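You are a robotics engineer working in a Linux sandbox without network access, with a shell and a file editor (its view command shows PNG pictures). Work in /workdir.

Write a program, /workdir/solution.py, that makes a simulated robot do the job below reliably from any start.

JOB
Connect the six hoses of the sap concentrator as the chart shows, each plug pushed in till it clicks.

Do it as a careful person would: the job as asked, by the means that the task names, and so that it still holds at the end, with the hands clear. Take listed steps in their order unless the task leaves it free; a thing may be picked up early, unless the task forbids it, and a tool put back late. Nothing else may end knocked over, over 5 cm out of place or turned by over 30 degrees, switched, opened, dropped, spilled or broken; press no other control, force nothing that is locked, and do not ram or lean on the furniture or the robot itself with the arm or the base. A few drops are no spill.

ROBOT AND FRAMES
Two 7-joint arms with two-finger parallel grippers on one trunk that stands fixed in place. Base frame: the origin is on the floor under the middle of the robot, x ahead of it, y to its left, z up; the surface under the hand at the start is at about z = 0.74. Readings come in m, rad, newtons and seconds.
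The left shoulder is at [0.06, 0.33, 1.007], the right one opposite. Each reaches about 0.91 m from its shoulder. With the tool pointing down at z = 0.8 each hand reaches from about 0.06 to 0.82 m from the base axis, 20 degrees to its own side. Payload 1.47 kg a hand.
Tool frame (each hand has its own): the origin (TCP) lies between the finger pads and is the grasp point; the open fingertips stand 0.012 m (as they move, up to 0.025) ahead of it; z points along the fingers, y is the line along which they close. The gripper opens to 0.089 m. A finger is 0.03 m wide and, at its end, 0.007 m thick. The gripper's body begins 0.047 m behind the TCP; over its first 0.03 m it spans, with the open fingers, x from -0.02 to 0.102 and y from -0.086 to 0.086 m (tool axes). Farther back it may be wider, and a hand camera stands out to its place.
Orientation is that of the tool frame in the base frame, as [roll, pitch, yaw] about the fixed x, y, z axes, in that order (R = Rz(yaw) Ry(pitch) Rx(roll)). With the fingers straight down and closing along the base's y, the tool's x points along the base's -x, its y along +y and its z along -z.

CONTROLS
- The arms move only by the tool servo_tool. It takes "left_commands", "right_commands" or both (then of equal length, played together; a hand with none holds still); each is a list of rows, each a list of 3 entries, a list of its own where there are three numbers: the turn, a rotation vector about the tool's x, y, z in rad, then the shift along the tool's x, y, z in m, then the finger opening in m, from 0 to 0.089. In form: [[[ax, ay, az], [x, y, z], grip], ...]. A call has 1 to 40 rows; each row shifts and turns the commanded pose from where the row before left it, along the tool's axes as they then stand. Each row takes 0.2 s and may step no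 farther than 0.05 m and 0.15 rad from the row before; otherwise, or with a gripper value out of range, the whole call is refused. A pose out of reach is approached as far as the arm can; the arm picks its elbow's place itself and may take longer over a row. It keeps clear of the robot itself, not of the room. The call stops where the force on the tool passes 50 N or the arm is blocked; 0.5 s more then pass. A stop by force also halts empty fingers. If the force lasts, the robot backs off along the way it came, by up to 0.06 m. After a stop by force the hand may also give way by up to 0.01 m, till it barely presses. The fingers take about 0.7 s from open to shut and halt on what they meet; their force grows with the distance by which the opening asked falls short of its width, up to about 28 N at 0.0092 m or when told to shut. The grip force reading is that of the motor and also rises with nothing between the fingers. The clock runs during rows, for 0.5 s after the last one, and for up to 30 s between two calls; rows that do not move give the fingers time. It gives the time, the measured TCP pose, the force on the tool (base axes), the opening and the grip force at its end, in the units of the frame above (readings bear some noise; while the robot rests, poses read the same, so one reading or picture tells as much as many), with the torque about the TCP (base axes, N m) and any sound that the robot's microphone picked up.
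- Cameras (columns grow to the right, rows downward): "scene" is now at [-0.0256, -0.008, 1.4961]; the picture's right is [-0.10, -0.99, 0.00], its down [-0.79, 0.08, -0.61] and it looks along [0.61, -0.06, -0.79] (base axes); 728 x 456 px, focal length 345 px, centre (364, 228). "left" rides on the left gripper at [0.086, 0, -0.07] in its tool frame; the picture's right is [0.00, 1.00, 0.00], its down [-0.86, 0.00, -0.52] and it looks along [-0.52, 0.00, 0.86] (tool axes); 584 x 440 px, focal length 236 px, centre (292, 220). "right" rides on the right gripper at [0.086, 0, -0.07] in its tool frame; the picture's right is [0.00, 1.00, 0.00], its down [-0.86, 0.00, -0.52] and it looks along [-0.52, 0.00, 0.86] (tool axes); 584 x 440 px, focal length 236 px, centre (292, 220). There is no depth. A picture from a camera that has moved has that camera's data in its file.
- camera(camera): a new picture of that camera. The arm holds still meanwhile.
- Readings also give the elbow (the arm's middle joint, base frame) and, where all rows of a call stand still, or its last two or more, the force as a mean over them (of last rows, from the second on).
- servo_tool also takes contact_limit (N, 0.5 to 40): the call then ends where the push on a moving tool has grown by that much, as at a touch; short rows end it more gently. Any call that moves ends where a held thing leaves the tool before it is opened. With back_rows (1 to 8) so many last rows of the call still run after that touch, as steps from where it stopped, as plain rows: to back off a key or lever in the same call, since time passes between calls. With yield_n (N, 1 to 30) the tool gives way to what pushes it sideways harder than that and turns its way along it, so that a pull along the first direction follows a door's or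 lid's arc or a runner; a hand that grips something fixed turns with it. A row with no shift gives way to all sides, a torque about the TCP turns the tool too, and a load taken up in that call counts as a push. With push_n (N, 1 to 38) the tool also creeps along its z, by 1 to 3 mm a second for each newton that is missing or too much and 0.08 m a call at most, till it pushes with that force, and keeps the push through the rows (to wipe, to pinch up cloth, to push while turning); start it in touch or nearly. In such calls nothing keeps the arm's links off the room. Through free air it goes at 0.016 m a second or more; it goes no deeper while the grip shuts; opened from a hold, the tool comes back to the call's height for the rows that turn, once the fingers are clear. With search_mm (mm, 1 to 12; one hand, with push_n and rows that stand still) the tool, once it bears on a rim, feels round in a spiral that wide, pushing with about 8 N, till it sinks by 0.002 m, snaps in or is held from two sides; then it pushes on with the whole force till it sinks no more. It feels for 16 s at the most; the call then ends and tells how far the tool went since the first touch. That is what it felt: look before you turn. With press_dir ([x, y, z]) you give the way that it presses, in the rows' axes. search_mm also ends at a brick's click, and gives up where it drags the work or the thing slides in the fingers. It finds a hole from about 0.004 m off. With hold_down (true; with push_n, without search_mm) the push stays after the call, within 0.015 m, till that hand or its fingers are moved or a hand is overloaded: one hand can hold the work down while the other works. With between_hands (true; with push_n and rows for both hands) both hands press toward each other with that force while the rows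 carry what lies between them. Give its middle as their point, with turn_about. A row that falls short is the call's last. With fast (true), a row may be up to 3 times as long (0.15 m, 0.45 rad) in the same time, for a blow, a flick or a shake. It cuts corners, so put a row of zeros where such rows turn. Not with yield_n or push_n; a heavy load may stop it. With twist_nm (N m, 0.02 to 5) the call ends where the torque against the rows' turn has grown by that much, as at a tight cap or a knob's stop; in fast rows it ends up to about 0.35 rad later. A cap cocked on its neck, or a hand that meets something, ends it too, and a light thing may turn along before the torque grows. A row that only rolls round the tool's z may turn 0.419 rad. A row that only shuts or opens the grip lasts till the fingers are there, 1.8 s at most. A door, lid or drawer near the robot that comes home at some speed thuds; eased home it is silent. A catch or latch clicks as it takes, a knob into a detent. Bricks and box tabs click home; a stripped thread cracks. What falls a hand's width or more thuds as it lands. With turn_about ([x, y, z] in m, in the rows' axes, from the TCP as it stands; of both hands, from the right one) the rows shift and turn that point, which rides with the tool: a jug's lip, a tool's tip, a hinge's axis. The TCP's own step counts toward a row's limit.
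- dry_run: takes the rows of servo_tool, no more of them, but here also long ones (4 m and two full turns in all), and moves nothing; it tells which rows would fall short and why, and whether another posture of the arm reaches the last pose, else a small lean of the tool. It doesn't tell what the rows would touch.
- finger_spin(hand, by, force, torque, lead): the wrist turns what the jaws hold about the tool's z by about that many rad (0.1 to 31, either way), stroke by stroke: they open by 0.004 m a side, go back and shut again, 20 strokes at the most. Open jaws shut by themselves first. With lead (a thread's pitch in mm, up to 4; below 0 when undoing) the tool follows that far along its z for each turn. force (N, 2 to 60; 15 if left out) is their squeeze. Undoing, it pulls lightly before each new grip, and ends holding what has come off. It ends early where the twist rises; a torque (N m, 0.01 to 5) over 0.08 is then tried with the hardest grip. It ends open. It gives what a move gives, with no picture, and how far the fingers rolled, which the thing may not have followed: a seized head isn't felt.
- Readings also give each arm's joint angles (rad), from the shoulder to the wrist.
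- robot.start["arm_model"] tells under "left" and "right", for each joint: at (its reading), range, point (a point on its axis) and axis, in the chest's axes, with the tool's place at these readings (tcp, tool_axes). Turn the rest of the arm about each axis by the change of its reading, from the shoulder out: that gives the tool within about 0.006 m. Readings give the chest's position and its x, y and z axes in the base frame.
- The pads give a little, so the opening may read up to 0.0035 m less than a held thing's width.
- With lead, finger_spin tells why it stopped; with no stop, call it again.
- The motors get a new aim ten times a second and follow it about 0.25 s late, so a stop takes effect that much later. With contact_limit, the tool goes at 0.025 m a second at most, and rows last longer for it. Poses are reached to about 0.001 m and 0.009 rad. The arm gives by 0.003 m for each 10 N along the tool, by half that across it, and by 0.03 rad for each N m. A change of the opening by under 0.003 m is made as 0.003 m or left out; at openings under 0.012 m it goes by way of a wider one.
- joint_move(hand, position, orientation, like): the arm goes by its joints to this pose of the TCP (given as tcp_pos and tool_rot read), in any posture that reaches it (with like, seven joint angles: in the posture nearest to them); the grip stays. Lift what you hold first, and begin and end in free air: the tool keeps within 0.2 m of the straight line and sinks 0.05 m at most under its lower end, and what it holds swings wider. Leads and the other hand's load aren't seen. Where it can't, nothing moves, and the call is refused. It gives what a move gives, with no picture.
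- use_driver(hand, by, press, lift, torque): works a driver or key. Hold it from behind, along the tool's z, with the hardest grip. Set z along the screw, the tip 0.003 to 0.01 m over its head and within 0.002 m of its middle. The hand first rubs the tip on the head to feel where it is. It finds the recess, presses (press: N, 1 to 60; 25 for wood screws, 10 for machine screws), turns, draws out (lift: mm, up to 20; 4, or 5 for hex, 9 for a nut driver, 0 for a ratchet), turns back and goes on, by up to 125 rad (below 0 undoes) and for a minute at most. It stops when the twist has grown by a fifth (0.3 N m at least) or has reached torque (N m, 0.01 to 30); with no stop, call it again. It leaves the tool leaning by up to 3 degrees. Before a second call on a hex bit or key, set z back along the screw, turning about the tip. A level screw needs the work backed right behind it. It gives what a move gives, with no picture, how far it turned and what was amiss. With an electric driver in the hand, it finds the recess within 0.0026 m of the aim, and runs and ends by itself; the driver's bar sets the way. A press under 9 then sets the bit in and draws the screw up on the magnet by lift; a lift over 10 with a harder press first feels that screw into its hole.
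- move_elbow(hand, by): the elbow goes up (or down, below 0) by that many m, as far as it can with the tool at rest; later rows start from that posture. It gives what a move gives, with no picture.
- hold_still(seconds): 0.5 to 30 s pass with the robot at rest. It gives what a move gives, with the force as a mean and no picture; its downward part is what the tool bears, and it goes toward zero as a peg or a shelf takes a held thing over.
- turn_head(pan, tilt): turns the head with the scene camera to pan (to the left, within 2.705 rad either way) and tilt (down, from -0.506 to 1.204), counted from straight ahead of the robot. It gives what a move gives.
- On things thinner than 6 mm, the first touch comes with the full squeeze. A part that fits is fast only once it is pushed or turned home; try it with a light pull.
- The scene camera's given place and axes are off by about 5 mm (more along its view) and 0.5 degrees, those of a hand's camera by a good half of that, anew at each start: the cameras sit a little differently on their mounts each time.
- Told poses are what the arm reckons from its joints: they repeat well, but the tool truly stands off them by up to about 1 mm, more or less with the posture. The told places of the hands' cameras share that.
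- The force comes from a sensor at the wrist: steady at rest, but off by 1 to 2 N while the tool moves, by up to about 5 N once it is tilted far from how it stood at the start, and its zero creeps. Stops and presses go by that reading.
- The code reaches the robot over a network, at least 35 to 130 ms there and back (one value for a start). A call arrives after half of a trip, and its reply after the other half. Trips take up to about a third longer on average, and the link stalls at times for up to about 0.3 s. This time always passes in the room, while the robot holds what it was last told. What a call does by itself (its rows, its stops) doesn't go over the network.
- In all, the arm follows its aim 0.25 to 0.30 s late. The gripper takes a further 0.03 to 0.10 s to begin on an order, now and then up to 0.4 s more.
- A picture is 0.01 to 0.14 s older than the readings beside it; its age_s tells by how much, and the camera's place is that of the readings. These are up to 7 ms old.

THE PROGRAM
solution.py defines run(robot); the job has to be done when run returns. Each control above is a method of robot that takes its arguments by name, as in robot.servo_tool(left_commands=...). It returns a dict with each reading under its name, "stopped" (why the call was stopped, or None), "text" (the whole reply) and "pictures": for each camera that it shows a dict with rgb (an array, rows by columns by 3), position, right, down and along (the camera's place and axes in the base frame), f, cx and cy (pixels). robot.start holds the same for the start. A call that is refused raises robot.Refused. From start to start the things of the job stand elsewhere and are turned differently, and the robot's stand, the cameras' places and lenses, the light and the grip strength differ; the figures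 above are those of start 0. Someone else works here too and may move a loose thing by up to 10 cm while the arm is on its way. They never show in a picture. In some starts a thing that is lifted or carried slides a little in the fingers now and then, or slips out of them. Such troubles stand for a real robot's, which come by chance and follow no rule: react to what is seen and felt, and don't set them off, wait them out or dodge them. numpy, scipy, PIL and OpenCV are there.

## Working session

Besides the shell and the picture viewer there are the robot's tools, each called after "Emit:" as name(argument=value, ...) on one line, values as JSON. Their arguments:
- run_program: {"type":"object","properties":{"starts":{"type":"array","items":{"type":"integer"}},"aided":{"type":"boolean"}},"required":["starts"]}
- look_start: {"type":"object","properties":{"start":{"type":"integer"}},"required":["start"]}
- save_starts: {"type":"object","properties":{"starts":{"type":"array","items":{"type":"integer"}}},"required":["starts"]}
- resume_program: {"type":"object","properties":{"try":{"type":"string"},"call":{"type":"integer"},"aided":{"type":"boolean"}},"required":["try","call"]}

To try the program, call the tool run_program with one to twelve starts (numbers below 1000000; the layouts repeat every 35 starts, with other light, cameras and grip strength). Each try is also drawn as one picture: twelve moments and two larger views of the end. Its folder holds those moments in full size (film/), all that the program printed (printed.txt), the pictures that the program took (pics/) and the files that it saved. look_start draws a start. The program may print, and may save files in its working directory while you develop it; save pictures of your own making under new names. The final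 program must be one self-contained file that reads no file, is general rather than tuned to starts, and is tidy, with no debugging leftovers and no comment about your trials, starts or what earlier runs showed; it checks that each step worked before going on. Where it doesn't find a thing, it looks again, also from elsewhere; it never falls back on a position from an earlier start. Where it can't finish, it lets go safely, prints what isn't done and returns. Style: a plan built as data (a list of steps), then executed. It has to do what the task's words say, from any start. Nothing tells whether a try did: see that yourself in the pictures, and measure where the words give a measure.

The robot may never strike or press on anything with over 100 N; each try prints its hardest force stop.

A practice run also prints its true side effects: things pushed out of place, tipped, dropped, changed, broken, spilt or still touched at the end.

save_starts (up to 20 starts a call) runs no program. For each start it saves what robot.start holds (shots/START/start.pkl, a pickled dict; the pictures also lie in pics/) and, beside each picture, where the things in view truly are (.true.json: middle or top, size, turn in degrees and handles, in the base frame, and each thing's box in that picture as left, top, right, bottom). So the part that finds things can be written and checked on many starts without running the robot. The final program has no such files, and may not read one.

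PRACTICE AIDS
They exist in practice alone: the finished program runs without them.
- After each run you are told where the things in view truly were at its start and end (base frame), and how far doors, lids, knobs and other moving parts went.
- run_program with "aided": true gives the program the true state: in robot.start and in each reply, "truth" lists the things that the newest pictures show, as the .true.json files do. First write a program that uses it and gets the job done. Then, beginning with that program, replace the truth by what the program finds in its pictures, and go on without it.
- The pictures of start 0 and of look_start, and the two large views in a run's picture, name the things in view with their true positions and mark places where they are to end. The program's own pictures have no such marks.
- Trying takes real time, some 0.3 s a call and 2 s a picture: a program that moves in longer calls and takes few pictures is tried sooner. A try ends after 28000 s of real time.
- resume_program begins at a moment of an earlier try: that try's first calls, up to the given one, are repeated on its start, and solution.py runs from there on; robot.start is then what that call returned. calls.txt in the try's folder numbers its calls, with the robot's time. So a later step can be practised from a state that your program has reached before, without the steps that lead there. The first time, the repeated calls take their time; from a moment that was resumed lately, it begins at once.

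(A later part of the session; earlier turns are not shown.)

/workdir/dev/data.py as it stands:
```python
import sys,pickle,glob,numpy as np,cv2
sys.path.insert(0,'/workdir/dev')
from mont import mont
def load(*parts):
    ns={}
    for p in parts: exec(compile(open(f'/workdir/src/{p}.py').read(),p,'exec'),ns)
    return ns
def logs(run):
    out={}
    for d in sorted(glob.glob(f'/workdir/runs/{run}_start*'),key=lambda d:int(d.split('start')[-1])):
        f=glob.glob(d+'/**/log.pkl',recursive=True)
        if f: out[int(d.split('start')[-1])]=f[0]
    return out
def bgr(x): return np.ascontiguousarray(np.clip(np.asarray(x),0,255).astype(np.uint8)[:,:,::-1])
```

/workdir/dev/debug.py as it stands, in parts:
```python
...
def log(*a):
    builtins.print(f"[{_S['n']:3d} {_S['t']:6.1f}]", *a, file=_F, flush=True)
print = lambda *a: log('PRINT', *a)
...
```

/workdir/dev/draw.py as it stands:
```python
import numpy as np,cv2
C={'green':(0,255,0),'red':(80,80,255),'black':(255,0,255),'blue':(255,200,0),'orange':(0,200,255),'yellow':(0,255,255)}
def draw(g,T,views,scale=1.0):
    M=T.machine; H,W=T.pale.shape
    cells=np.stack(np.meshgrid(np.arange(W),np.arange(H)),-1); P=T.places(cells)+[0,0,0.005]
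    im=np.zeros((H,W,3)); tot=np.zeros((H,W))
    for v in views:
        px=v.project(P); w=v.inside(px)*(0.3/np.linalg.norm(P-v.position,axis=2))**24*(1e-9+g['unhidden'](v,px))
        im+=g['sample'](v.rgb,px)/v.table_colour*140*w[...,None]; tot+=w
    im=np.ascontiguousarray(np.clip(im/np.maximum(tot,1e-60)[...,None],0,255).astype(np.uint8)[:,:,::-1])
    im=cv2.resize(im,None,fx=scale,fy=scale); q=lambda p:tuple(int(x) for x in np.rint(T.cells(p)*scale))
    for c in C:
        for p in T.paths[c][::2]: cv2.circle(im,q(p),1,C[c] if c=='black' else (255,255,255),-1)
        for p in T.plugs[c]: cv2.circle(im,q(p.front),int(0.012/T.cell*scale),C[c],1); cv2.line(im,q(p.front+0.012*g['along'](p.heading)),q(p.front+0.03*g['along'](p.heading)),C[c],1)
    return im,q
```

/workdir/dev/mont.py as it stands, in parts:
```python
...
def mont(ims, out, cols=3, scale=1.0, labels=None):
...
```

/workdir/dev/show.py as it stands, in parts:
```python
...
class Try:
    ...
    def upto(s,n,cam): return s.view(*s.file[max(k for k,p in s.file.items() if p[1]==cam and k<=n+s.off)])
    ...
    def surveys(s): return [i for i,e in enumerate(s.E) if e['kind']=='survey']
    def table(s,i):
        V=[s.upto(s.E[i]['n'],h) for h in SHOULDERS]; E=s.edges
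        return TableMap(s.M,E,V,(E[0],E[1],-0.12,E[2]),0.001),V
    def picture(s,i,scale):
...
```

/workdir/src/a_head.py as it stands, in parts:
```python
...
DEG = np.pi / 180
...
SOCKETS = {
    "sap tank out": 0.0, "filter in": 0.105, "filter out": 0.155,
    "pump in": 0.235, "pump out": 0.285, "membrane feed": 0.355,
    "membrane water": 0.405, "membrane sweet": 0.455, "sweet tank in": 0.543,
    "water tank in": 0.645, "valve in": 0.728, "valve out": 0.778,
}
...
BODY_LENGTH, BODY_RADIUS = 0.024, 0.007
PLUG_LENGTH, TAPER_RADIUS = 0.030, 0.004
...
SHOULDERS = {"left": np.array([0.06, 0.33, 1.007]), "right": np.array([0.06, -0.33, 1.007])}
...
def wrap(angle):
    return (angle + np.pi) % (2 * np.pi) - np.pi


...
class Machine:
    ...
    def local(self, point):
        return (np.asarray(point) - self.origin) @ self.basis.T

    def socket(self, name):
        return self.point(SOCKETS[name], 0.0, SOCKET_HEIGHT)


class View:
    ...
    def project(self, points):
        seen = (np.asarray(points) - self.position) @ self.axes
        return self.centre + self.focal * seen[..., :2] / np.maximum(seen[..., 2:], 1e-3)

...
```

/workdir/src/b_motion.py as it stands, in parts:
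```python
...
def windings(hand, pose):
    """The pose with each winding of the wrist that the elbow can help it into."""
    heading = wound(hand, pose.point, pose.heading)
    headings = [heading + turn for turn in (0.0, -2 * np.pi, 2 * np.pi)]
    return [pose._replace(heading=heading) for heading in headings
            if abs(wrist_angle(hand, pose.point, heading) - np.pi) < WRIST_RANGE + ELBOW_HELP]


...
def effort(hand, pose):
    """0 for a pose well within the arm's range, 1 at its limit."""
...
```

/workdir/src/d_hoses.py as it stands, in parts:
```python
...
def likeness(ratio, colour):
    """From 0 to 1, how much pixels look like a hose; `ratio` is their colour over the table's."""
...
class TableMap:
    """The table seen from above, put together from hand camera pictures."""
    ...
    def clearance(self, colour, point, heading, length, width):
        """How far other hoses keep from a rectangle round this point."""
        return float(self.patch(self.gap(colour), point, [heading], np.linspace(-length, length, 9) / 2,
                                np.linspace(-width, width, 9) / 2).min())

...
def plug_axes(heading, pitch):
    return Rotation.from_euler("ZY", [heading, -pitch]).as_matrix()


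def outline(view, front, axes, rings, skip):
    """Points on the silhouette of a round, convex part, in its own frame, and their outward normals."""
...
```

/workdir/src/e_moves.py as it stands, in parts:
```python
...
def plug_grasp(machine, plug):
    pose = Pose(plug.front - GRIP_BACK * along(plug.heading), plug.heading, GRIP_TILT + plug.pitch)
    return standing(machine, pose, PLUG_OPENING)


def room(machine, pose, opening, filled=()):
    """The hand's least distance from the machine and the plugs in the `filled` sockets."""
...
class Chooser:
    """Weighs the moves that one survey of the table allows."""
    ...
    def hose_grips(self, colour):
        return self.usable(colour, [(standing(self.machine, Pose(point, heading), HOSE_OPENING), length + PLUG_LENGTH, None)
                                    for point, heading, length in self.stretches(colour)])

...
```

```bash
cd /workdir && cat dev/ins.py; python dev/ins.py 024 2>&1 | cut -c1-170 | head -130
```

```text
"""ins.py run [starts]: one line per insertion"""
import sys,re,glob
run=sys.argv[1]; sts=sys.argv[2].split(',') if len(sys.argv)>2 else sorted((d.split('start')[-1] for d in glob.glob(f'/workdir/runs/{run}_start*')),key=int)
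for st in sts:
    print('== start',st); cur=None
    for l in open(f'/workdir/runs/{run}_start{st}/log.txt'):
        l=l.rstrip(); n=int(l[1:].split()[0]) if l.startswith('[') else 0
        if 'MOVE' in l: w=l.split('MOVE')[1].split(); head=f"{n:3d} {w[1][:3]} {w[2][0]}"; sight=''
        elif 'SIGHT' in l: sight='p'+l.split('pitch')[1].split()[0]
        elif 'INHAND gate' in l:
            v=re.findall(r'-?\d+\.?\d*',l.split('gate')[1]); cur=f"{head} {sight} off{v[0]} "+(f"e{v[3]},{v[4]},{v[5]} t{v[6]}" if len(v)>3 else '')+' |'
        elif cur and 'push_n' in l:
            m=re.search(r"push_n': (\d+)(.*?)\} \[(.*?)\] F \[(.*?)\]",l); d=m.group(3).split()[1]; F=m.group(4).split()[1]
            cur+=f" {m.group(1)}{'s' if 'search' in m.group(2) else ''}:{d}/{float(F):.0f}"+('!' if 'passed its' in l else '')+('*' if 'snap' in l else '')
        elif cur and ('SURVEY' in l or 'PRINT' in l): print(cur+(' FAIL' if 'PRINT' in l else '')); cur=None
== start 0
 58 yel r p0.0 off-20.1  | 10:36.9/6 10s:32./8 16:30./16 22:26.1/14* 1:26.5/3 1:26.5/1
 87 yel r p0.0 off-20.6  | 10:34.9/5 16:28.4/16 22:23.6/23* 1:24.1/3 1:24.1/0
116 ora r p0.0 off-20.4 e-1.,-0.6,1.1 t90 | 10:37.8/5 10s:30.3/6 16:27.4/14 1:27.7/2 12:48./12 22:45.5/22* 1:46.5/3
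150 ora r p0.0 off-21.3 e0.,-0.3,-0.1 t90 | 10:35.7/5 16:28.8/16 22:24.4/22* 1:25.1/4 1:25.2/0
176 gre l p-3.2 off-21.9 e-1.2,0.6,0.6 t93 | 10:35.8/6 16:29.6/17 22:28.6/22 26:24.1/26* 1:25./4 1:25./1
206 gre r p0.0 off-19.8 e-2.,-1.1,-1.4 t92 | 10:35.3/5 16:28.4/16 1:29./3 12:51.1/9 22:50.8/22 30:50.4/29 38:49.8/38 38:45.4/37* 1:45.5/6 1:45.5/1
240 bla r p0.0 off-20.5 e-1.1,-1.4,-1. t91 | 10:32.5/3 16:27.8/15 22:23.4/23* 1:24./4 1:24.2/1
294 bla l p0.0 off-19.9 e-0.1,0.6,-1.1 t90 | 10:33.1/6 16:26.6/14 22:21.7/22* 1:22.1/3 1:22.2/1
322 blu r p0.0 off-19.9 e0.6,-0.6,-0.6 t90 | 10:34./6 16:27.2/17 1:27.7/2 12:51.2/12 22:50.7/22 30:50./29 38:49.6/38 38:49.6/35 1:48.8/9 1:45.7/3 FAIL
505 red r p0.0 off-20.2 e-0.4,-1.,-2.1 t96 | 10:34.1/4 16:28.6/14 22:26.9/21 26:22.5/27* 1:23.1/4 1:23.1/2
536 red l p0.0 off-20.2 e-0.5,0.2,-0.7 t90 | 10:31.3/4 16:26./16 22:21.6/22* 1:22.2/4 1:22.4/1
== start 5
 36 gre l p0.0 off-21.1 e-0.8,0.6,-0.8 t90 | 10:35.8/6 16:29.3/15 22:28./21 26:23.7/27* 1:24.6/4 1:24.6/1
 86 gre r p0.0 off-20.5 e-1.5,-1.,-1.2 t90 | 10:33.2/4 16:28.3/15 22:23.7/21* 1:24./4 1:24.1/0
134 red r p-6.0 off-23. e-1.4,0.,-0.5 t91 | 10:38.8/6 16:31.8/15 1:32.7/3 12:51.4/11 22:51./21 30:49.8/30 38:45.6/2!* 1:45.6/1
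169 red l p0.0 off-19.5 e-0.2,0.1,-1.5 t90 | 10:33.1/5 16:27./16 22:21.8/21* 1:22.4/3 1:22.5/2
196 bla r p0.0 off-20.8 e-2.1,-0.8,-0.4 t90 | 10:33.7/4 16:28.9/15 22:24.4/21* 1:25.2/4 1:25.3/1
225 bla l p0.0 off-20.8 e0.7,0.3,-0. t90 | 10:34.3/4 16:25./10 1:25.3/2 12:46./10* 1:46.2/2
254 yel r p0.0 off-19.5  | 10:32.8/4 16:25.6/16 22:20.9/22* 1:21.4/3 1:21.6/2
285 yel r p0.0 off-19.9  | 10:34.5/6 16:28.1/16 22:24.8/17* 1:25.1/3 1:25.2/1
311 blu r p0.0 off-20.1 e0.9,-0.2,-0.8 t90 | 10:34.3/4 16:27./15 1:27.3/2 12:50.2/11 22:49.5/21 30:45.4/31* 1:46.8/4 1:46.8/1
344 blu l p0.0 off-20.6 e-0.1,0.5,-1.7 t90 | 10:35.5/5 16:28.6/15 22:25./17* 1:25.7/4 1:25.7/1
402 ora l p0.0 off-20.5 e-1.7,0.1,-0.8 t90 | 10:32.3/3 16:27.5/14 22:24.5/23* 1:24.8/4 1:24.9/1
442 ora r p0.0 off-20. e0.,-0.2,-0.6 t90 | 10:34.2/4 16:26.7/17 1:27.3/3 12:49.9/11 22:49.7/21 30:45.4/28* 1:46.6/4 1:46.6/1
== start 8
 24 gre l p0.0 off-21. e-0.6,0.2,-1.4 t90 | 10:35.4/6 16:29./16 22:27.7/22 26:23.4/27* 1:24.6/4 1:24.6/1
 56 gre r p0.0 off-20.4 e-0.7,-0.3,-0.9 t90 | 10:34.9/5 16:28./15 22:23.2/22* 1:24./4 1:24.1/1
 82 red r p0.0 off-20.2 e-1.2,-0.5,-1.3 t87 | 10:40.4/7 10s:29.7/8 16:27.5/15 1:27.7/3 12:48.2/13 22:33./2 1:33.1/1 FAIL
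269 yel r p0.0 off-20.4  | 10:32.9/4 16:25.8/15 22:24.5/22 26:20.1/26* 1:21.2/4 1:21.2/1
319 yel r p3.2 off-18.6  | 10:37.8/7 10s:29.4/8 16:24.3/14 22:20./22* 1:20.8/3
349 blu r p0.0 off-20.2 e-0.4,0.2,-1.6 t90 | 10:34.9/5 16:27.7/16 1:28./2 12:49.9/12 22:49.6/23 30:49.3/31 38:45.5/3!* 1:45.8/1
382 blu r p0.0 off-20.5 e-0.2,-0.5,-0.9 t90 | 10:35.8/4 16:28.2/17 22:23.6/15* 1:24.4/3
407 ora r p0.0 off-20.3 e0.1,0.,-1.4 t90 | 10:35.1/5 16:28.4/15 22:27.1/21 26:22.6/26* 1:23.5/4 1:23.6/1
436 ora r p-3.1 off-21.6 e-0.9,-0.4,-0.6 t93 | 10:36.6/6 16:30.4/14 1:30.8/3 12:51.2/10 22:51./22 30:49.7/29 38:45.1/39* 1:46.6/6 1:46.6/1
486 bla l p0.0 off-19.8 e-1.5,-0.7,-0.9 t90 | 10:34.7/5 16:27.4/15 22:23.1/22* 1:23.5/4 1:23.6/1
515 bla r p0.0 off-20.2 e-1.4,-0.3,-1.4 t90 | 10:34.4/5 16:27.6/14 22:23./22* 1:23.5/3 1:23.6/2
== start 9
 64 blu r p0.0 off-20.1 e-1.2,0.5,-0.2 t90 | 10:34.9/4 16:28./14 22:23.3/18* 1:24./3 1:24.1/1
 95 blu r p0.0 off-20.5 e-0.3,-0.2,-0.2 t90 | 10:34.9/5 16:27.8/17 22:22.9/20* 1:24.3/4 1:24.3/1
122 yel r p0.0 off-20.6  | 10:35.8/5 16:28.7/18 1:29.1/3 12:50.4/10 22:50.3/22 30:41.7/23* 1:42.1/4 1:42.2/2
156 yel r p0.0 off-20.7  | 10:37.4/5 16:30.3/16 22:25.5/22* 1:26.4/3 1:26.5/1
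186 ora l p6.1 off-18.3 e-0.8,0.4,0.9 t84 | 10:38.3/7 10s:32.1/8 16:25.5/17 22:20.2/22* 1:21./4 1:21./2
217 ora r p6.5 off-18.2 e2.6,-0.7,0.2 t84 | 10:35.1/7 10s:29.4/8 16:23.8/16 1:23.7/2 12:51.6/12 22:49./21 30:45./24* 1:46.3/4 1:46.4/1
250 bla l p0.0 off-20.9 e-0.1,0.9,0. t90 | 10:33.3/4 16:28.3/14 22:23.6/21* 1:24.1/3 1:24.1/0
300 bla r p0.0 off-20.2 e0.2,0.,-1.3 t90 | 10:34.9/4 16:26.9/15 22:21.9/21* 1:22.8/4 1:22.9/2
330 gre l p0.0 off-19.7 e-0.7,0.4,-0.1 t90 | 10:39.3/7 10s:33.8/7 16:27.3/14 1:27.7/3 12:49.1/11 22:48.7/21 30:43.8/22* 1:44.2/3 1:44.2/1
368 gre l p0.0 off-20. e0.4,0.1,-0. t90 | 10:33.8/5 16:27.2/16 22:26.1/23 26:21.8/24* 1:22.4/4 1:22.5/1
398 red l p0.0 off-20.7 e0.2,1.,-0.7 t89 | 10:34.7/5 16:27.6/14 22:23.1/20* 1:23.6/3 1:23.6/1
425 red r p0.0 off-20.4 e-1.3,-0.4,0.2 t90 | 10:35.9/5 16:28.5/16 1:29./3 12:50.1/13 22:49.9/21 30:45.1/25* 1:45.8/4 1:45.8/2
== start 10
 57 gre l p0.0 off-19.3 e-0.,-0.4,-0.8 t93 | 10:33.5/6 16:27.4/16 22:26.1/23 26:22.2/25* 1:23.2/4 1:23.3/1
 87 gre r p0.0 off-20.3 e-0.3,0.8,-0.7 t90 | 10:31.1/4 16:27./15 22:22.7/23* 1:23./4 1:23.1/2
117 yel r p0.0 off-21.1  | 10:35.7/6 16:29.9/11 1:30.1/2 12:50.8/11 22:47.6/20 30:42.6/23* 1:43.1/3
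152 yel r p0.0 off-19.9  | 10:33./3 16:25.5/15 22:20.7/22* 1:21.7/3 1:21.7/1
178 bla l p0.0 off-20. e-1.1,0.,0.4 t90 | 10:34.4/5 16:27.5/14 22:23./21* 1:23.4/4 1:23.5/1
208 bla r p0.0 off-19.1 e-0.8,0.9,0.5 t91 | 10:34.7/5 16:27.9/14 1:28.5/3 12:50.8/11 22:50.4/21 30:49.8/28 38:49.1/36 38:49.2/38 1:49.8/7 1:50.1/1 FAIL
317 red r p0.0 off-19.7 e-0.8,0.4,-0.5 t90 | 10:33.6/5 16:27./15 22:22.4/21* 1:22.8/4 1:22.7/1
347 red l p0.0 off-20.8 e-1.2,0.1,0.1 t90 | 10:36.3/6 16:29.8/17 22:28.2/24 26:23.6/27* 1:24.5/4 1:24.5/1
376 ora r p0.0 off-20. e-1.2,1.3,-0.6 t90 | 10:35./4 16:28.3/15 1:28.8/3 12:50.6/11 22:50.4/21 30:50.2/28 38:48.8/36 38:48.9/37 1:50.9/8 1:51.2/1 FAIL
560 blu r p0.0 off-20.6 e-2.3,0.4,0. t90 | 10:36.5/5 16:29.6/15 22:28.2/21 26:27.3/26 30:22.5/31* 1:23.2/5 1:23.3/1
591 blu r p0.0 off-20.9 e-1.7,0.6,-0.1 t90 | 10:35.8/4 16:28.3/17 22:25.4/17 26:22.5/25* 1:23.3/4 1:23.3/1
== start 14
 59 gre l p0.0 off-20.2 e-1.9,-0.2,-0.8 t90 | 10:36.3/6 16:29.4/14 22:28./24 26:23.6/28* 1:24./4 1:24.1/1
110 gre r p0.0 off-20.9 e0.7,0.9,-1.3 t93 | 10:33.9/5 16:27.3/16 22:22.8/21* 1:23.6/4 1:23.7/1
137 ora r p0.0 off-20.7 e-0.5,0.9,-0.5 t90 | 10:35.1/5 16:27.8/16 1:28.2/3 12:49.8/11 22:45.6/14* 1:46.7/3
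171 ora r p0.0 off-20.2 e-1.8,0.,-0.5 t90 | 10:36.1/5 16:29.2/14 22:24.3/20* 1:25.3/3 1:25.3/1
200 bla r p-4.1 off-22.1 e0.2,0.9,-0.9 t94 | 10:35.1/5 16:28.8/14 22:24./21* 1:24.7/4 1:24.8/1
230 bla l p0.0 off-20.3 e-0.9,0.8,-0.3 t93 | 10:34.7/6 16:28.6/16 1:28.9/3 12:50.9/10 22:50.2/21 30:45.7/22* 1:46.6/4 1:46.6/1
286 blu r p0.0 off-20.5 e-0.7,1.4,-1.4 t90 | 10:35.3/5 16:28.2/16 22:23.4/19* 1:24.5/3 1:24.5/1
317 blu r p0.0 off-20.2 e-1.3,0.7,-0.9 t90 | 10:34.9/6 16:28.3/15 22:23.7/22* 1:24.1/3 1:24.1/1
== start 15
 49 red r p0.0 off-20.2 e-0.5,-0.8,0.6 t90 | 10:33.6/5 16:27.6/15 22:23.5/23* 1:23.9/4 1:24./1
 80 red r p0.0 off-19.9 e-0.2,-0.9,-0.6 t90 | 10:34.5/5 16:27.7/16 22:22.9/21* 1:23.2/4 1:23.3/2
110 yel r p0.0 off-20.7  | 10:36.2/4 16:28.2/16 1:28.8/2 12:48.3/10 22:47.8/20 30:43.5/30* 1:44./4 1:44./2
145 yel r p0.0 off-20.6  | 10:34.6/5 16:27.9/13 22:27./22 26:22.6/28* 1:23.6/4 1:23.6/1
176 ora r p0.0 off-20.9 e0.4,-1.1,-0.7 t90 | 10:36./5 16:29.2/16 22:28.2/22 26:23.7/26* 1:24.1/4 1:24.3/0
204 ora r p0.0 off-20.8 e1.,-0.4,-0.6 t90 | 10:34.5/5 16:27.9/17 1:28.4/3 12:50.2/12 22:43.7/20* 1:44.1/3
236 gre r p0.0 off-20.8 e0.1,-1.2,-0.2 t90 | 10:35.1/5 16:27.9/17 22:23.7/21* 1:24.2/4 1:24./2
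263 gre l p0.0 off-20.1 e-0.6,-0.5,0.5 t90 | 10:34.7/6 16:28./16 22:25.5/18 26:22.5/25* 1:23.1/4 1:23.1/1
290 bla l p0.0 off-20.9 e-0.4,-0.4,-0.4 t90 | 10:35.7/6 16:29./13 1:29.3/2 12:50./12 22:49.7/20 30:42.7/30* 1:44./4 1:44.1/1
326 bla r p0.0 off-20.9 e-0.5,-1.1,0.1 t90 | 10:32.7/4 16:28./16 22:23.3/22* 1:23.8/4 1:23.9/1
354 blu r p0.0 off-20.2 e0.3,-0.7,-0.2 t90 | 10:34.7/5 16:28./15 22:26.7/22 26:22.3/26* 1:23.1/3 1:23.1/1
387 blu r p0.0 off-20.6 e-0.2,-1.1,-0.5 t90 | 10:32.3/3 16:28.2/15 1:28.8/3 12:50./11 22:43.4/15* 1:44./2
== start 17
121 gre l p0.0 off-19.9 e-0.2,0.2,-0.2 t90 | 10:34.5/6 16:28./15 22:27.2/21 26:22.7/26* 1:23.7/4 1:23.8/1
151 gre l p0.0 off-19.9 e-0.3,0.6,-0.7 t90 | 10:34.3/6 16:28.2/17 22:26.7/21 26:22.7/17* 1:22.9/4 1:22.9/1
180 yel r p0.0 off-20.8  | 10:39.5/7 10s:34.3/8 16:27.8/14 1:28.3/2 12:51.2/10 22:50./21 30:49.5/28 38:48.8/36 38:45.1/36* 1:46.4/6 1:46.4/1
220 yel r p0.0 off-20.  | 10:35.3/5 16:28.2/14 22:27.2/23 26:22.7/26* 1:23.2/3 1:23.5/1
249 blu r p0.0 off-20.9 e0.9,-0.1,0. t90 | 10:34.5/4 16:27.5/16 22:26.3/22 26:21.8/26* 1:22.1/4 1:22.1/1
280 blu r p0.0 off-20.1 e0.1,-0.,-0.3 t90 | 10:33.9/4 16:26.3/15 1:26.6/3 12:49.7/12 22:45.2/22* 1:46.2/3
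312 ora r p0.0 off-20.7 e0.6,-0.2,0.2 t90 | 10:34.5/4 16:25.1/13 22:22.6/22* 1:23.2/3 1:23.2/1
342 ora r p0.0 off-19.8 e-1.4,-0.1,-0.3 t90 | 10:35.2/6 16:28.5/16 22:27.4/22 26:23.1/25* 1:23.5/4 1:23.5/2
372 bla r p0.0 off-20.3 e0.6,-0.4,-0. t90 | 10:35.9/6 16:27.6/16 1:28.2/2 12:50.5/11 22:50.2/22 30:50./29 38:45.4/31* 1:45.8/5 1:45.9/1
410 bla l p0.0 off-19.5 e-1.,0.1,0.2 t90 | 10:34./5 16:27.4/17 22:22.8/22* 1:23.3/4 1:23.4/1
440 red r p0.0 off-20.7 e0.3,-0.1,0.4 t90 | 10:33.9/6 16:27.3/15 22:22.8/17* 1:23.6/4 1:23.7/1
470 red r p0.0 off-20.8 e0.2,-0.2,-0.2 t90 | 10:34.3/5 16:27.3/17 1:27.5/2 12:49.9/12 22:49.5/22 30:45.2/23* 1:46.3/4 1:46.3/1
== start 26
 59 bla l p-3.1 off-20.8 e-0.4,-0.4,-0.4 t93 | 10:32.6/5 16:27.9/14 22:23.3/25* 1:23.8/3 1:23.9/1
 88 bla l p-4.3 off-21.9 e-0.2,0.2,-0.5 t94 | 10:35.4/6 16:29.4/9 22:23.9/20* 1:24.2/4 1:24.3/1
117 gre l p0.0 off-20.6 e-1.4,0.1,-0.9 t90 | 10:35.1/6 16:28.3/14 1:28.9/2 12:49.2/11 22:43./13* 1:43.3/3
149 gre l p0.0 off-20.1 e-0.8,-0.3,-0.5 t90 | 10:35.1/6 16:28.2/15 22:23.5/18* 1:24.6/4 1:24.6/1
178 red r p0.0 off-20.5 e-1.4,-0.4,-1.3 t102 | 10:40.8/7 10s:36.3/8 16:35.5/16 22:29.2/10 26:22.6/18* 1:23.3/3 1:23.3/2
210 red l p0.0 off-20.8 e2.7,0.5,-0.9 t90 | 10:28.8/2 16:23.1/14 1:23.3/3 12:46.2/13 22:43.8/23* 1:45./4
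241 yel r p0.0 off-20.4  | 10:35.7/5 16:28.8/17 22:23.9/22* 1:24.3/3 1:24.3/1
270 yel r p0.0 off-20.  | 10:29.4/3 16:21.8/15 22:17.4/19* 1:17.9/3 1:17.9/1
298 blu r p0.0 off-20.2 e-1.4,-0.8,-0.6 t90 | 10:35.8/6 16:29.3/15 1:29.7/2 12:49.7/11 22:49.3/21 30:48./29 38:43.6/37* 1:44.4/6 1:44.4/1
334 blu r p0.0 off-20. e-1.2,-1.,-0.8 t90 | 10:34.7/6 16:28./16 22:27./21 26:22.7/26* 1:23.7/4 1:23.7/-0
374 ora r p0.0 off-20.5 e-1.8,0.3,-1. t90 | 10:33.1/4 16:29.1/15 22:24.5/23* 1:24.9/3 1:25./1
405 ora r p6.8 off-17.3 e2.4,-0.5,0.5 t88 | 10:34.5/7 10s:29./8 16:23./17 1:23.3/3 12:51.1/12 22:50.9/20 30:49.9/30 38:49.2/38 38:49.2/38 1:50.3/6 1:50.5/1 FAIL
526 ora r p-9.4 off-23.6 e-0.,-0.4,-0.9 t93 | 10:37.2/5 16:30.7/13 22:29.3/22 26:25.3/18* 1:25.3/3 1:25.3/2
== start 29
 35 gre l p0.0 off-20.1 e-0.7,-0.3,-0.4 t90 | 10:34.9/5 16:28.1/17 22:26.9/22 26:22.6/26* 1:22.9/4 1:22.9/1
 67 gre r p0.0 off-20.4 e-1.6,-0.2,-0.9 t90 | 10:35.8/6 16:29.3/16 22:24.4/20* 1:25./4 1:25.2/1
 97 bla r p0.0 off-20.8 e-1.,0.1,-0.4 t90 | 10:35.5/5 16:28.5/17 1:29./3 12:49.8/11 22:49.5/22 30:45.5/23* 1:46.5/4 1:46.9/2
131 bla l p5.2 off-18.5 e-0.,0.,0.9 t85 | 10:38.5/7 10s:32.3/8 16:26.3/16 22:20.8/22* 1:21.2/3 1:21.3/1
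161 blu r p0.0 off-20.9 e-0.5,-0.3,-1.1 t90 | 10:35.3/5 16:28.5/16 22:24.3/15* 1:24.6/3
191 blu r p0.0 off-21.4 e0.4,-0.1,-1. t90 | 10:36.1/5 16:28./14 1:28.5/2 12:42.6/6 22:34./20 1:34.2/3 FAIL
276 ora r p0.0 off-20. e-0.4,0.3,-1.2 t89 | 10:33.7/5 16:26.9/17 22:22.5/20* 1:23.1/4 1:23.1/1
324 ora r p0.0 off-20.2 e-0.5,-0.,-1.9 t90 | 10:34.8/6 16:28.5/14 22:27.6/22 26:22.8/26* 1:23.6/4 1:23.7/2
352 yel r p0.0 off-20.2  | 10:34.9/6 16:28.8/14 1:29.2/3 12:48.9/11 22:48.4/22 30:43.9/22* 1:44./4 1:44./1
388 yel r p0.0 off-20.4  | 10:34./6 16:27.9/18 22:27./22 26:22.7/25* 1:23.8/5 1:23.9/1
418 red r p0.0 off-21.1 e-0.7,0.1,-0.7 t90 | 10:36.3/5 16:29.2/15 22:25.8/17* 1:26.1/3
449 red l p0.0 off-20.4 e-1.1,-0.2,-1.6 t90 | 10:35.4/6 16:29.2/16 1:29.6/3 1:29.6/1 12:50.3/11 22:50./21 30:49.7/30 38:49.2/37 38:49.2/36 1:50.2/8 1:50.1/2 FAIL
```

```bash
cd /workdir && cat dev/show.py && python dev/show.py 024 14 7 6 && cat tmp/q1.py
```

```text
"""show.py run start [first] [count] [scale]: the surveys of a try with the move that followed each."""
import sys,json,re; sys.path.insert(0,'/workdir/dev')
from data import *
from draw import draw,C
from PIL import Image
g=load('a_head','b_motion','c_machine','d_hoses','e_moves'); globals().update(g)
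def pic(d,n,cam):
    j=json.load(open(f'{d}/pics/{n:03d}_{cam}.json')); j['rgb']=np.array(Image.open(f'{d}/pics/{n:03d}_{cam}.png').convert('RGB')); return j
class Try:
    def __init__(s,run,st):
        s.d=glob.glob(f'/workdir/runs/{run}_start{st}')[0]; s.E=pickle.load(open(s.d+'/log.pkl','rb')); c=[e for e in s.E if e['kind']=='cal'][0]
        s.M=Machine(*c['machine']); s.fix=c['fixes']; s.edges=c['edges']
        s.pics=sorted((int(f.split('/')[-1].split('_')[0]),f.split('_')[-1][:-4]) for f in glob.glob(s.d+'/pics/*.png'))
        calls=[int(l.split()[0]) for l in open(s.d+'/calls.txt') if l.strip().endswith('camera')]
        s.pics=[p for p in s.pics if p[0]>0]; total=len(open(s.d+'/calls.txt').read().strip().split('\n'))
        s.off=c.get('off',0); calls=calls[len(calls)-len(s.pics):]; s.file={n:p for n,p in zip(calls,s.pics)}
    def view(s,n,cam): return View(pic(s.d,n,cam),cam,s.fix.get(cam,np.zeros(6)))
    def upto(s,n,cam): return s.view(*s.file[max(k for k,p in s.file.items() if p[1]==cam and k<=n+s.off)])
    def at(s,n): return s.view(*s.file[n+s.off])
    def surveys(s): return [i for i,e in enumerate(s.E) if e['kind']=='survey']
    def table(s,i):
        V=[s.upto(s.E[i]['n'],h) for h in SHOULDERS]; E=s.edges
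        return TableMap(s.M,E,V,(E[0],E[1],-0.12,E[2]),0.001),V
    def picture(s,i,scale):
        T,V=s.table(i); im,q=draw(g,T,V,scale); txt=f"{s.d.split('start')[-1]} n{s.E[i]['n']} seated {len(s.E[i]['seated'])}"
        for e in s.E[i+1:]:
            if e['kind']=='survey': break
            if e['kind']=='move':
                cv2.polylines(im,[np.array([q(p[:3]) for p in e['route']])],False,(255,255,0),1); cv2.circle(im,q(e['route'][0][:3]),3,(255,255,0),-1)
                txt+=f" {e['action']} {e['colour']} {e['hand']}"
        im=im[int(0.045/0.001*scale):].copy(); cv2.putText(im,txt,(3,im.shape[0]-6),0,0.45,(0,0,0),3); cv2.putText(im,txt,(3,im.shape[0]-6),0,0.45,(255,255,255),1)
        return im
if __name__=='__main__':
    a=sys.argv; first,count=(int(a[3]),int(a[4])) if len(a)>4 else (0,99); scale=float(a[5]) if len(a)>5 else 0.44
    ims=[]
    for st in a[2].split(','):
        t=Try(a[1],st); ims+=[t.picture(i,scale) for i in t.surveys()[first:][:count]]
    h=max(i.shape[0] for i in ims); w=max(i.shape[1] for i in ims)
    mont([cv2.resize(i,(w,h)) for i in ims],'/workdir/tmp/m0.png',max(1,1620//w))
import sys; sys.path.insert(0,'dev')
from show import *
np.set_printoptions(precision=3,suppress=True)
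t=Try('016','5'); i=t.surveys()[15]; T,V=t.table(i); M=t.M
ch=Chooser(M,t.edges,T,t.E[i]['seated'],[])
print(M.origin,M.heading/DEG,t.edges)
gr=ch.plug_grips('orange'); print([(round(c,2),g.hand,M.local(g.pose.point),round(wrist_angle(g.hand,g.pose.point,g.pose.heading)/DEG)) for c,g in gr])
for a,b in itertools.permutations(CHART['orange']):
    tl=ch.tails('orange',a,b); print(a,[(round(c,2),round(s/DEG)) for c,s in tl])
    for c,g in gr:
      for end in windings(g.hand,gate(M,a)):
        for c2,sw in tl:
            w=hanging_waypoints(M,g.hand,g.pose,a,sw,end); print(g.hand,round(sw/DEG),[round(effort(g.hand,leaning(g.hand,p)),2) for p in w])
```

View /workdir/tmp/m0.png

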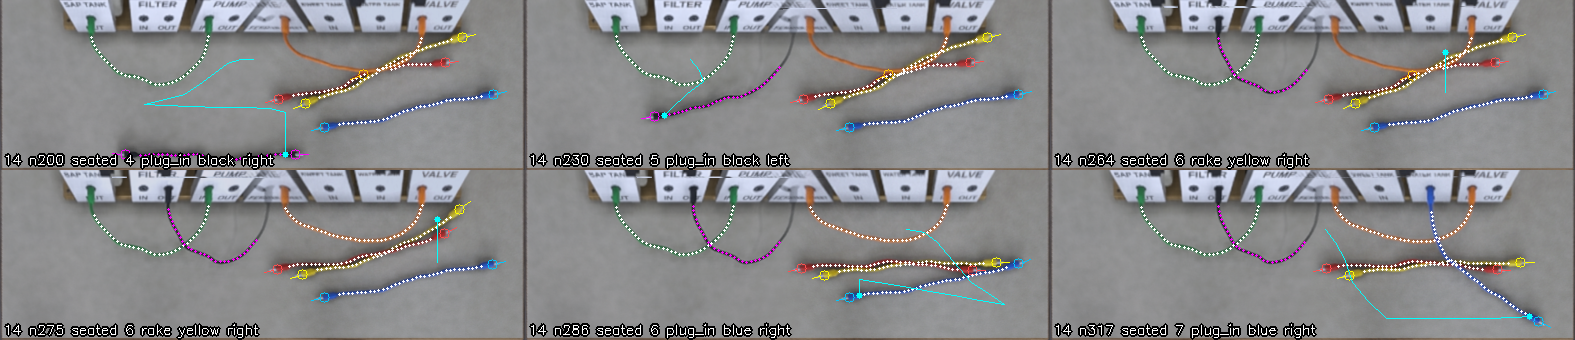

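```bash
cd /workdir && cat > tmp/q3.py <<'E'
import sys; sys.path.insert(0,'dev')
from show import *
np.set_printoptions(precision=3,suppress=True)
t=Try('024','14'); M=t.M; ims=[]
for k in (0,2,9,13):
    i=t.surveys()[k]; T,V=t.table(i)
    ch=Chooser(M,t.edges,T,t.E[i]['seated'],[])
    for c in ('red','yellow'):
        for p in T.plugs[c]:
            pose=plug_grasp(M,p); print(k,c,M.local(p.front),'clear',[round(1000*T.clearance(c,pose.point,pose.heading,0.032,w),1) for w in (0.036,0.03,0.02,0.014)],'room %.3f'%room(M,pose,0.022,t.E[i]['seated']),[round(effort(h,w),2) for h in SHOULDERS for w in windings(h,pose)])
        print(len(ch.hose_grips(c)))
    ims.append(t.picture(i,1.2)[:,650:])
mont(ims,'tmp/m0.png',2)
E
python tmp/q3.py
```

```text
0 red [0.795 0.066 0.007] clear [23.9, 26.7, 31.2, 33.8] room -0.011 [3.01, 0.0]
0 red [0.418 0.043 0.007] clear [31.6, 34.6, 39.4, 42.4] room -0.031 [1.16, 0.0]
0
0 yellow [0.472 0.087 0.007] clear [24.8, 27.6, 32.1, 35.1] room 0.012 [1.31, 0.0]
0 yellow [0.848 0.012 0.007] clear [35.0, 38.0, 42.7, 45.4] room -0.032 [3.53, 0.26]
5
2 red [0.79  0.065 0.007] clear [14.6, 17.4, 22.5, 25.2] room 0.002 [2.85, 2.85, 0.0]
2 red [0.411 0.147 0.007] clear [4.2, 6.6, 10.8, 13.4] room 0.074 [0.6, 0.0]
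3
2 yellow [0.473 0.156 0.007] clear [0.0, 0.0, 0.0, 0.0] room 0.079 [1.01, 0.0]
2 yellow [0.829 0.007 0.007] clear [23.2, 26.3, 31.4, 34.4] room -0.045 [3.35, 3.35, 0.11]
0
9 red [0.411 0.148 0.007] clear [3.7, 6.3, 10.6, 13.1] room 0.044 [0.59, 0.0]
9 red [0.79  0.065 0.007] clear [14.6, 17.5, 22.5, 25.2] room -0.024 [2.85, 2.85, 0.0]
0
9 yellow [0.472 0.157 0.007] clear [0.0, 0.0, 0.0, 1.0] room 0.065 [1.01, 0.0]
9 yellow [0.829 0.007 0.007] clear [23.3, 26.3, 31.5, 34.5] room -0.044 [3.34, 3.34, 0.1]
0
13 red [0.795 0.149 0.007] clear [0.0, 0.0, 0.0, 0.3] room 0.052 [2.63, np.float64(3.4), 0.0]
13 red [0.406 0.147 0.007] clear [0.0, 2.0, 6.7, 9.6] room 0.045 [0.56, 0.0]
0
13 yellow [0.459 0.161 0.007] clear [0.0, 0.0, 0.0, 1.4] room 0.067 [0.88, 0.0]
13 yellow [0.848 0.133 0.007] clear [0.0, 0.0, 0.5, 2.8] room 0.069 [3.07, 3.07, 0.0]
0
```

View /workdir/tmp/m0.png

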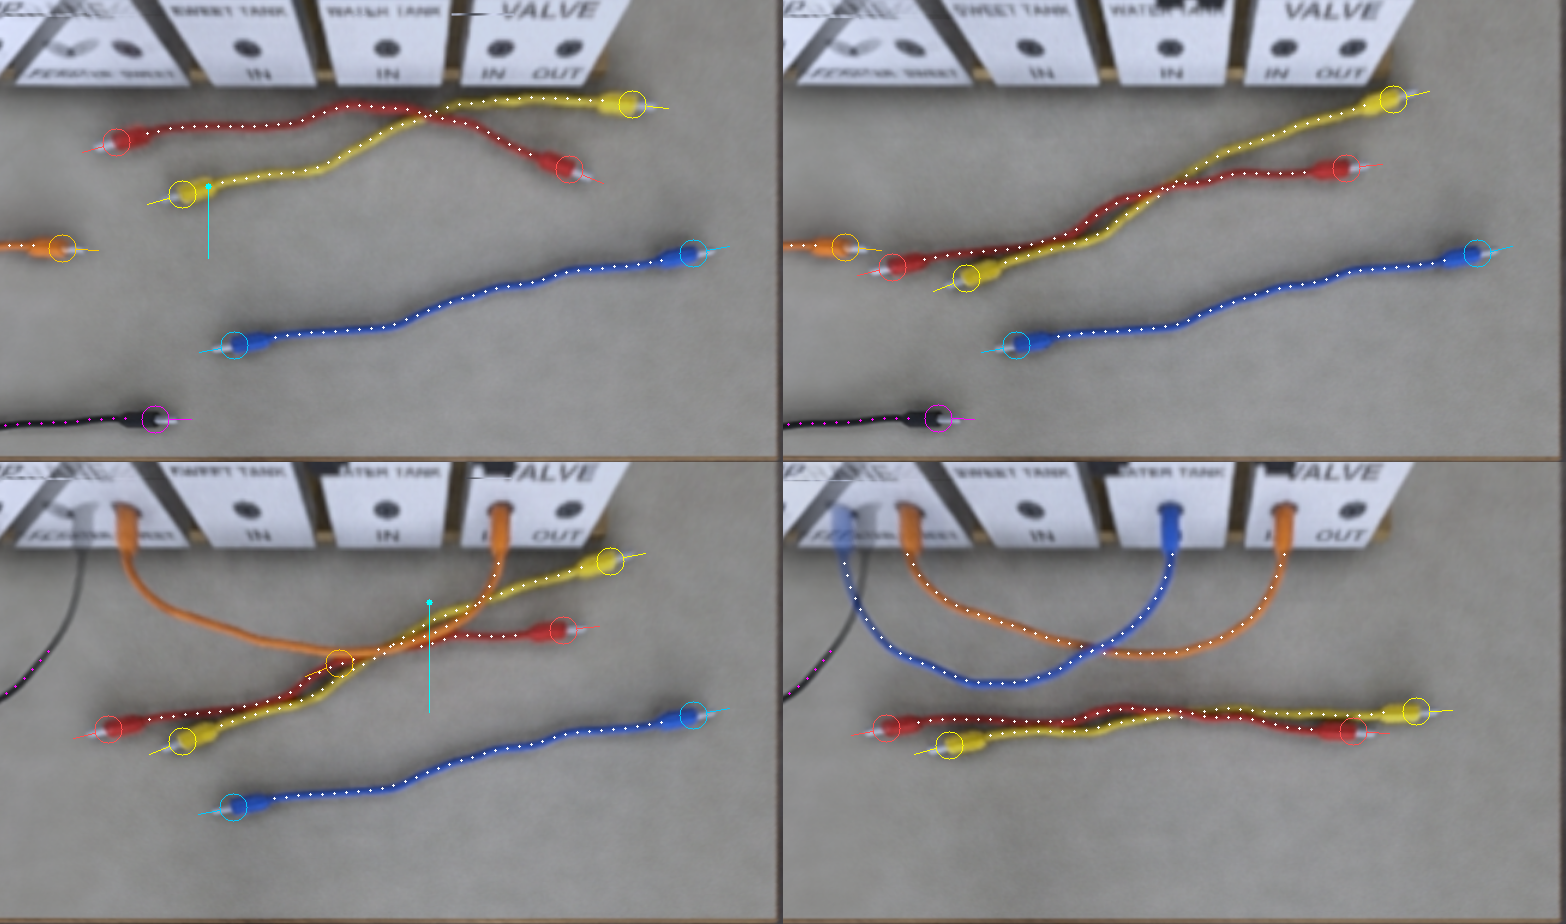

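```bash
cd /workdir && grep -h -c "plug is not where" runs/024_start*/log.txt | tr '\n' ' '; for s in 5 9 15 17 26; do echo "== $s"; grep -E "MOVE (shift|rake)|PRINT" runs/024_start$s/log.txt | sed 's/  */ /g' | cut -c1-130; done; cat > tmp/q4.py <<'E'
import sys; sys.path.insert(0,'dev')
from show import *
np.set_printoptions(precision=3,suppress=True)
ims=[]
for st in (0,5,8,9,10,14,15,17,26,29):
    t=Try('024',str(st)); M=t.M
    for l in open(t.d+'/log.txt'):
        if 'plug is not where' in l:
            n=int(l[1:4]); e=[e for e in t.E if e['kind']=='move' and e['n']<n][-1]; v=t.upto(n,e['hand']); s,d,_=M.local(e['route'][0][:3])
            T=TableMap(M,t.edges,[v],(s-.07,s+.07,d-.07,d+.07),0.0006)
            print(st,n,e['colour'],[(M.local(p.front),round(wrap(p.heading-e['route'][0][3])/DEG)) for p in T.plugs[e['colour']]],(s,d))
            c=v.project(e['route'][0][:3]-[0,0,.02]).astype(int); im=np.pad(v.picture['rgb'],((100,100),(100,100),(0,0)))[c[1]:c[1]+200,c[0]:c[0]+200]
            ims+=[cv2.resize(im,(260,260)),cv2.resize(np.dstack([T.likeness[e['colour']],T.pale,T.pale])*255,(260,260)).astype(np.uint8)]
mont(ims,'tmp/m0.png',6)
E
python tmp/q4.py
```

```text
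4 0 0 0 0 0 0 1 1 0 == 5
[ 25 50.3] MOVE rake orange left cost 0.20 None over 0.065 [0.242 0.023 0.025] w 126 -> [0.242 0.128 0.026] w 135
[ 67 141.6] MOVE shift green left cost 1.43 None over 0.070 [0.188 0.228 0.025] w 297 -> [0.188 0.2 0.04 ] w 319
[114 239.7] MOVE shift red right cost 1.25 None over 0.065 [0.386 0.142 0.025] w 68 -> [0.306 0.2 0.04 ] w 53
[372 783.1] MOVE rake orange left cost 0.91 None over 0.100 [0.082 0.074 0.026] w 112 -> [0.082 0.126 0.026] w 115
[383 808.1] MOVE shift orange left cost 2.95 None over 0.070 [0.022 0.102 0.025] w 78 -> [-0.018 0.14 0.04 ] w 72
[436 909.6] PRINT orange hose: the plug is not where it was
[478 1011.3] PRINT All six hoses are connected.
== 9
[ 23 43.9] MOVE shift green left cost 2.16 None over 0.050 [0.147 0.091 0.025] w 268 -> [0.147 0.17 0.04 ] w 269
[ 43 88.2] MOVE shift red right cost 2.20 None over 0.115 [0.547 0.068 0.025] w 63 -> [0.507 0.23 0.04 ] w 48
[279 660.2] MOVE shift black left cost 1.32 None over 0.060 [0.367 0.21 0.025] w 283 -> [0.407 0.14 0.04 ] w 282
[461 1056.2] PRINT All six hoses are connected.
== 15
[ 25 52.3] MOVE shift yellow right cost 0.87 None over 0.023 [0.883 0.037 0.027] w 304 -> [0.883 0.11 0.042] w 309
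[419 979.8] PRINT All six hoses are connected.
== 17
[ 25 47.0] MOVE shift green left cost 0.68 None over 0.023 [-0.117 0.07 0.027] w 97 -> [-0.117 0.11 0.042] w 97
[ 49 81.0] MOVE shift yellow right cost 0.72 None over 0.023 [0.804 0.084 0.027] w 297 -> [0.804 0.2 0.042] w 307
[ 73 128.6] MOVE shift orange right cost 0.98 None over 0.023 [0.323 0.095 0.027] w 238 -> [0.363 0.11 0.042] w 242
[ 97 173.0] MOVE shift red right cost 0.76 None over 0.023 [0.605 0.075 0.027] w 109 -> [0.485 0.17 0.042] w 90
[507 1077.2] PRINT All six hoses are connected.
== 26
[ 25 49.7] MOVE shift green right cost 1.10 None over 0.023 [0.414 0.087 0.027] w 244 -> [0.374 0.17 0.042] w 236
[ 48 93.5] MOVE rake orange left cost 0.63 None over 0.035 [0.273 0.039 0.026] w 118 -> [0.273 0.13 0.026] w 122
[363 786.6] MOVE rake orange left cost 0.41 None over 0.060 [0.053 0.029 0.025] w 98 -> [0.053 0.125 0.026] w 100
[437 974.0] PRINT orange hose: the plug did not click
[443 986.9] MOVE rake orange right cost 0.78 None over 0.060 [0.716 0.036 0.026] w 98 -> [0.716 0.134 0.026] w 100
[454 1006.4] MOVE rake orange right cost 1.07 None over 0.080 [0.701 0.046 0.026] w 97 -> [0.701 0.13 0.026] w 98
[465 1031.3] MOVE shift orange right cost 2.67 None over 0.140 [0.619 0.139 0.025] w 282 -> [0.619 0.14 0.04 ] w 232
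[486 1071.0] MOVE shift orange right cost 2.59 None over 0.110 [0.642 0.137 0.025] w 295 -> [0.642 0.17 0.04 ] w 270
[502 1101.2] PRINT the orange hose is put off
[507 1112.0] MOVE shift orange right cost 1.75 None over 0.070 [0.671 0.146 0.025] w 314 -> [0.671 0.17 0.04 ] w 289
[556 1215.5] PRINT All six hoses are connected.
0 276 black [(array([0.126, 0.267, 0.007]), -6)] (np.float64(0.14136011780194563), np.float64(0.260288400575917))
0 288 black [(array([0.125, 0.268, 0.007]), -6)] (np.float64(0.14076842311061055), np.float64(0.26048443324202947))
0 739 blue [(array([0.852, 0.197, 0.007]), 165)] (np.float64(0.8540300896831718), np.float64(0.18840071504851094))
0 751 blue [(array([0.853, 0.197, 0.007]), 166)] (np.float64(0.8537793842795329), np.float64(0.1880003021533039))
5 436 orange [] (np.float64(0.21532008634150757), np.float64(0.23018994639473667))
8 480 black [] (np.float64(-0.12108608854277539), np.float64(0.16343696021806078))
```

View /workdir/tmp/m0.png

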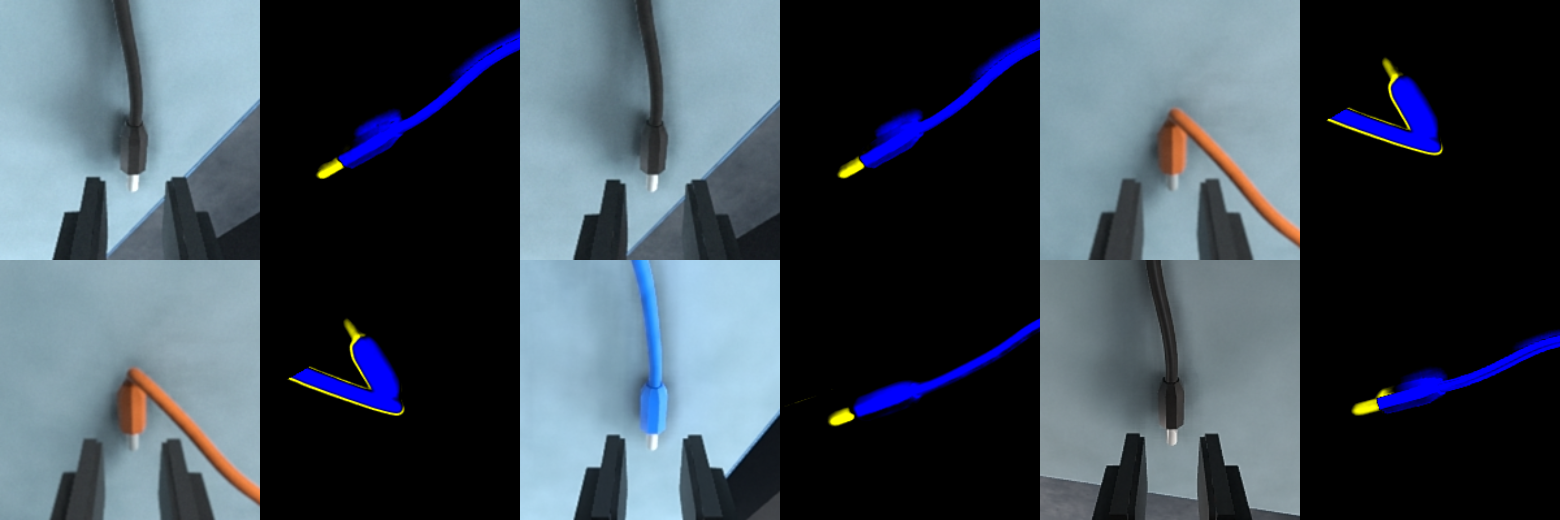

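```bash
cd /workdir && cat > tmp/q5.py <<'E'
import sys; sys.path.insert(0,'dev')
from show import *
np.set_printoptions(precision=2,suppress=True,linewidth=200)
RINGS=[(0.0, 0.0073), (-BODY_LENGTH, 0.0073), (-PLUG_LENGTH, TAPER_RADIUS)]
ims=[]
for st,k,socks in (('0',-1,['water tank in','valve in','sweet tank in']),('8',-1,['pump out','pump in']),('10',-1,['membrane feed','membrane water','membrane sweet','filter out']),('29',-1,['filter in','water tank in','membrane feed'])):
    t=Try('024',st); M=t.M; i=t.surveys()[k]; T,V=t.table(i)
    for s in socks:
        v=min(V,key=lambda v:np.linalg.norm(v.position-M.socket(s)))
        c=v.project(M.socket(s)-0.015*M.inward).astype(int); im=cv2.resize(v.picture['rgb'][c[1]-20:c[1]+20,c[0]-16:c[0]+16,::-1],None,fx=8,fy=8,interpolation=cv2.INTER_CUBIC)
        p,n=outline(v,M.socket(s)-0.001*M.inward,plug_axes(M.heading,0),RINGS,lambda p:False)
        for q in v.project(M.socket(s)-0.001*M.inward+p@plug_axes(M.heading,0).T): cv2.circle(im,np.rint((q-c+[16.5,20.5])*8).astype(int),1,(0,255,0),-1)
        cv2.putText(im,st+' '+s+('' if s in t.E[i]['seated'] else ' ?'),(2,14),0,0.5,(0,0,255),1); ims.append(im)
mont(ims,'tmp/m0.png',6)
E
python tmp/q5.py
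```

```text
(no output)
```

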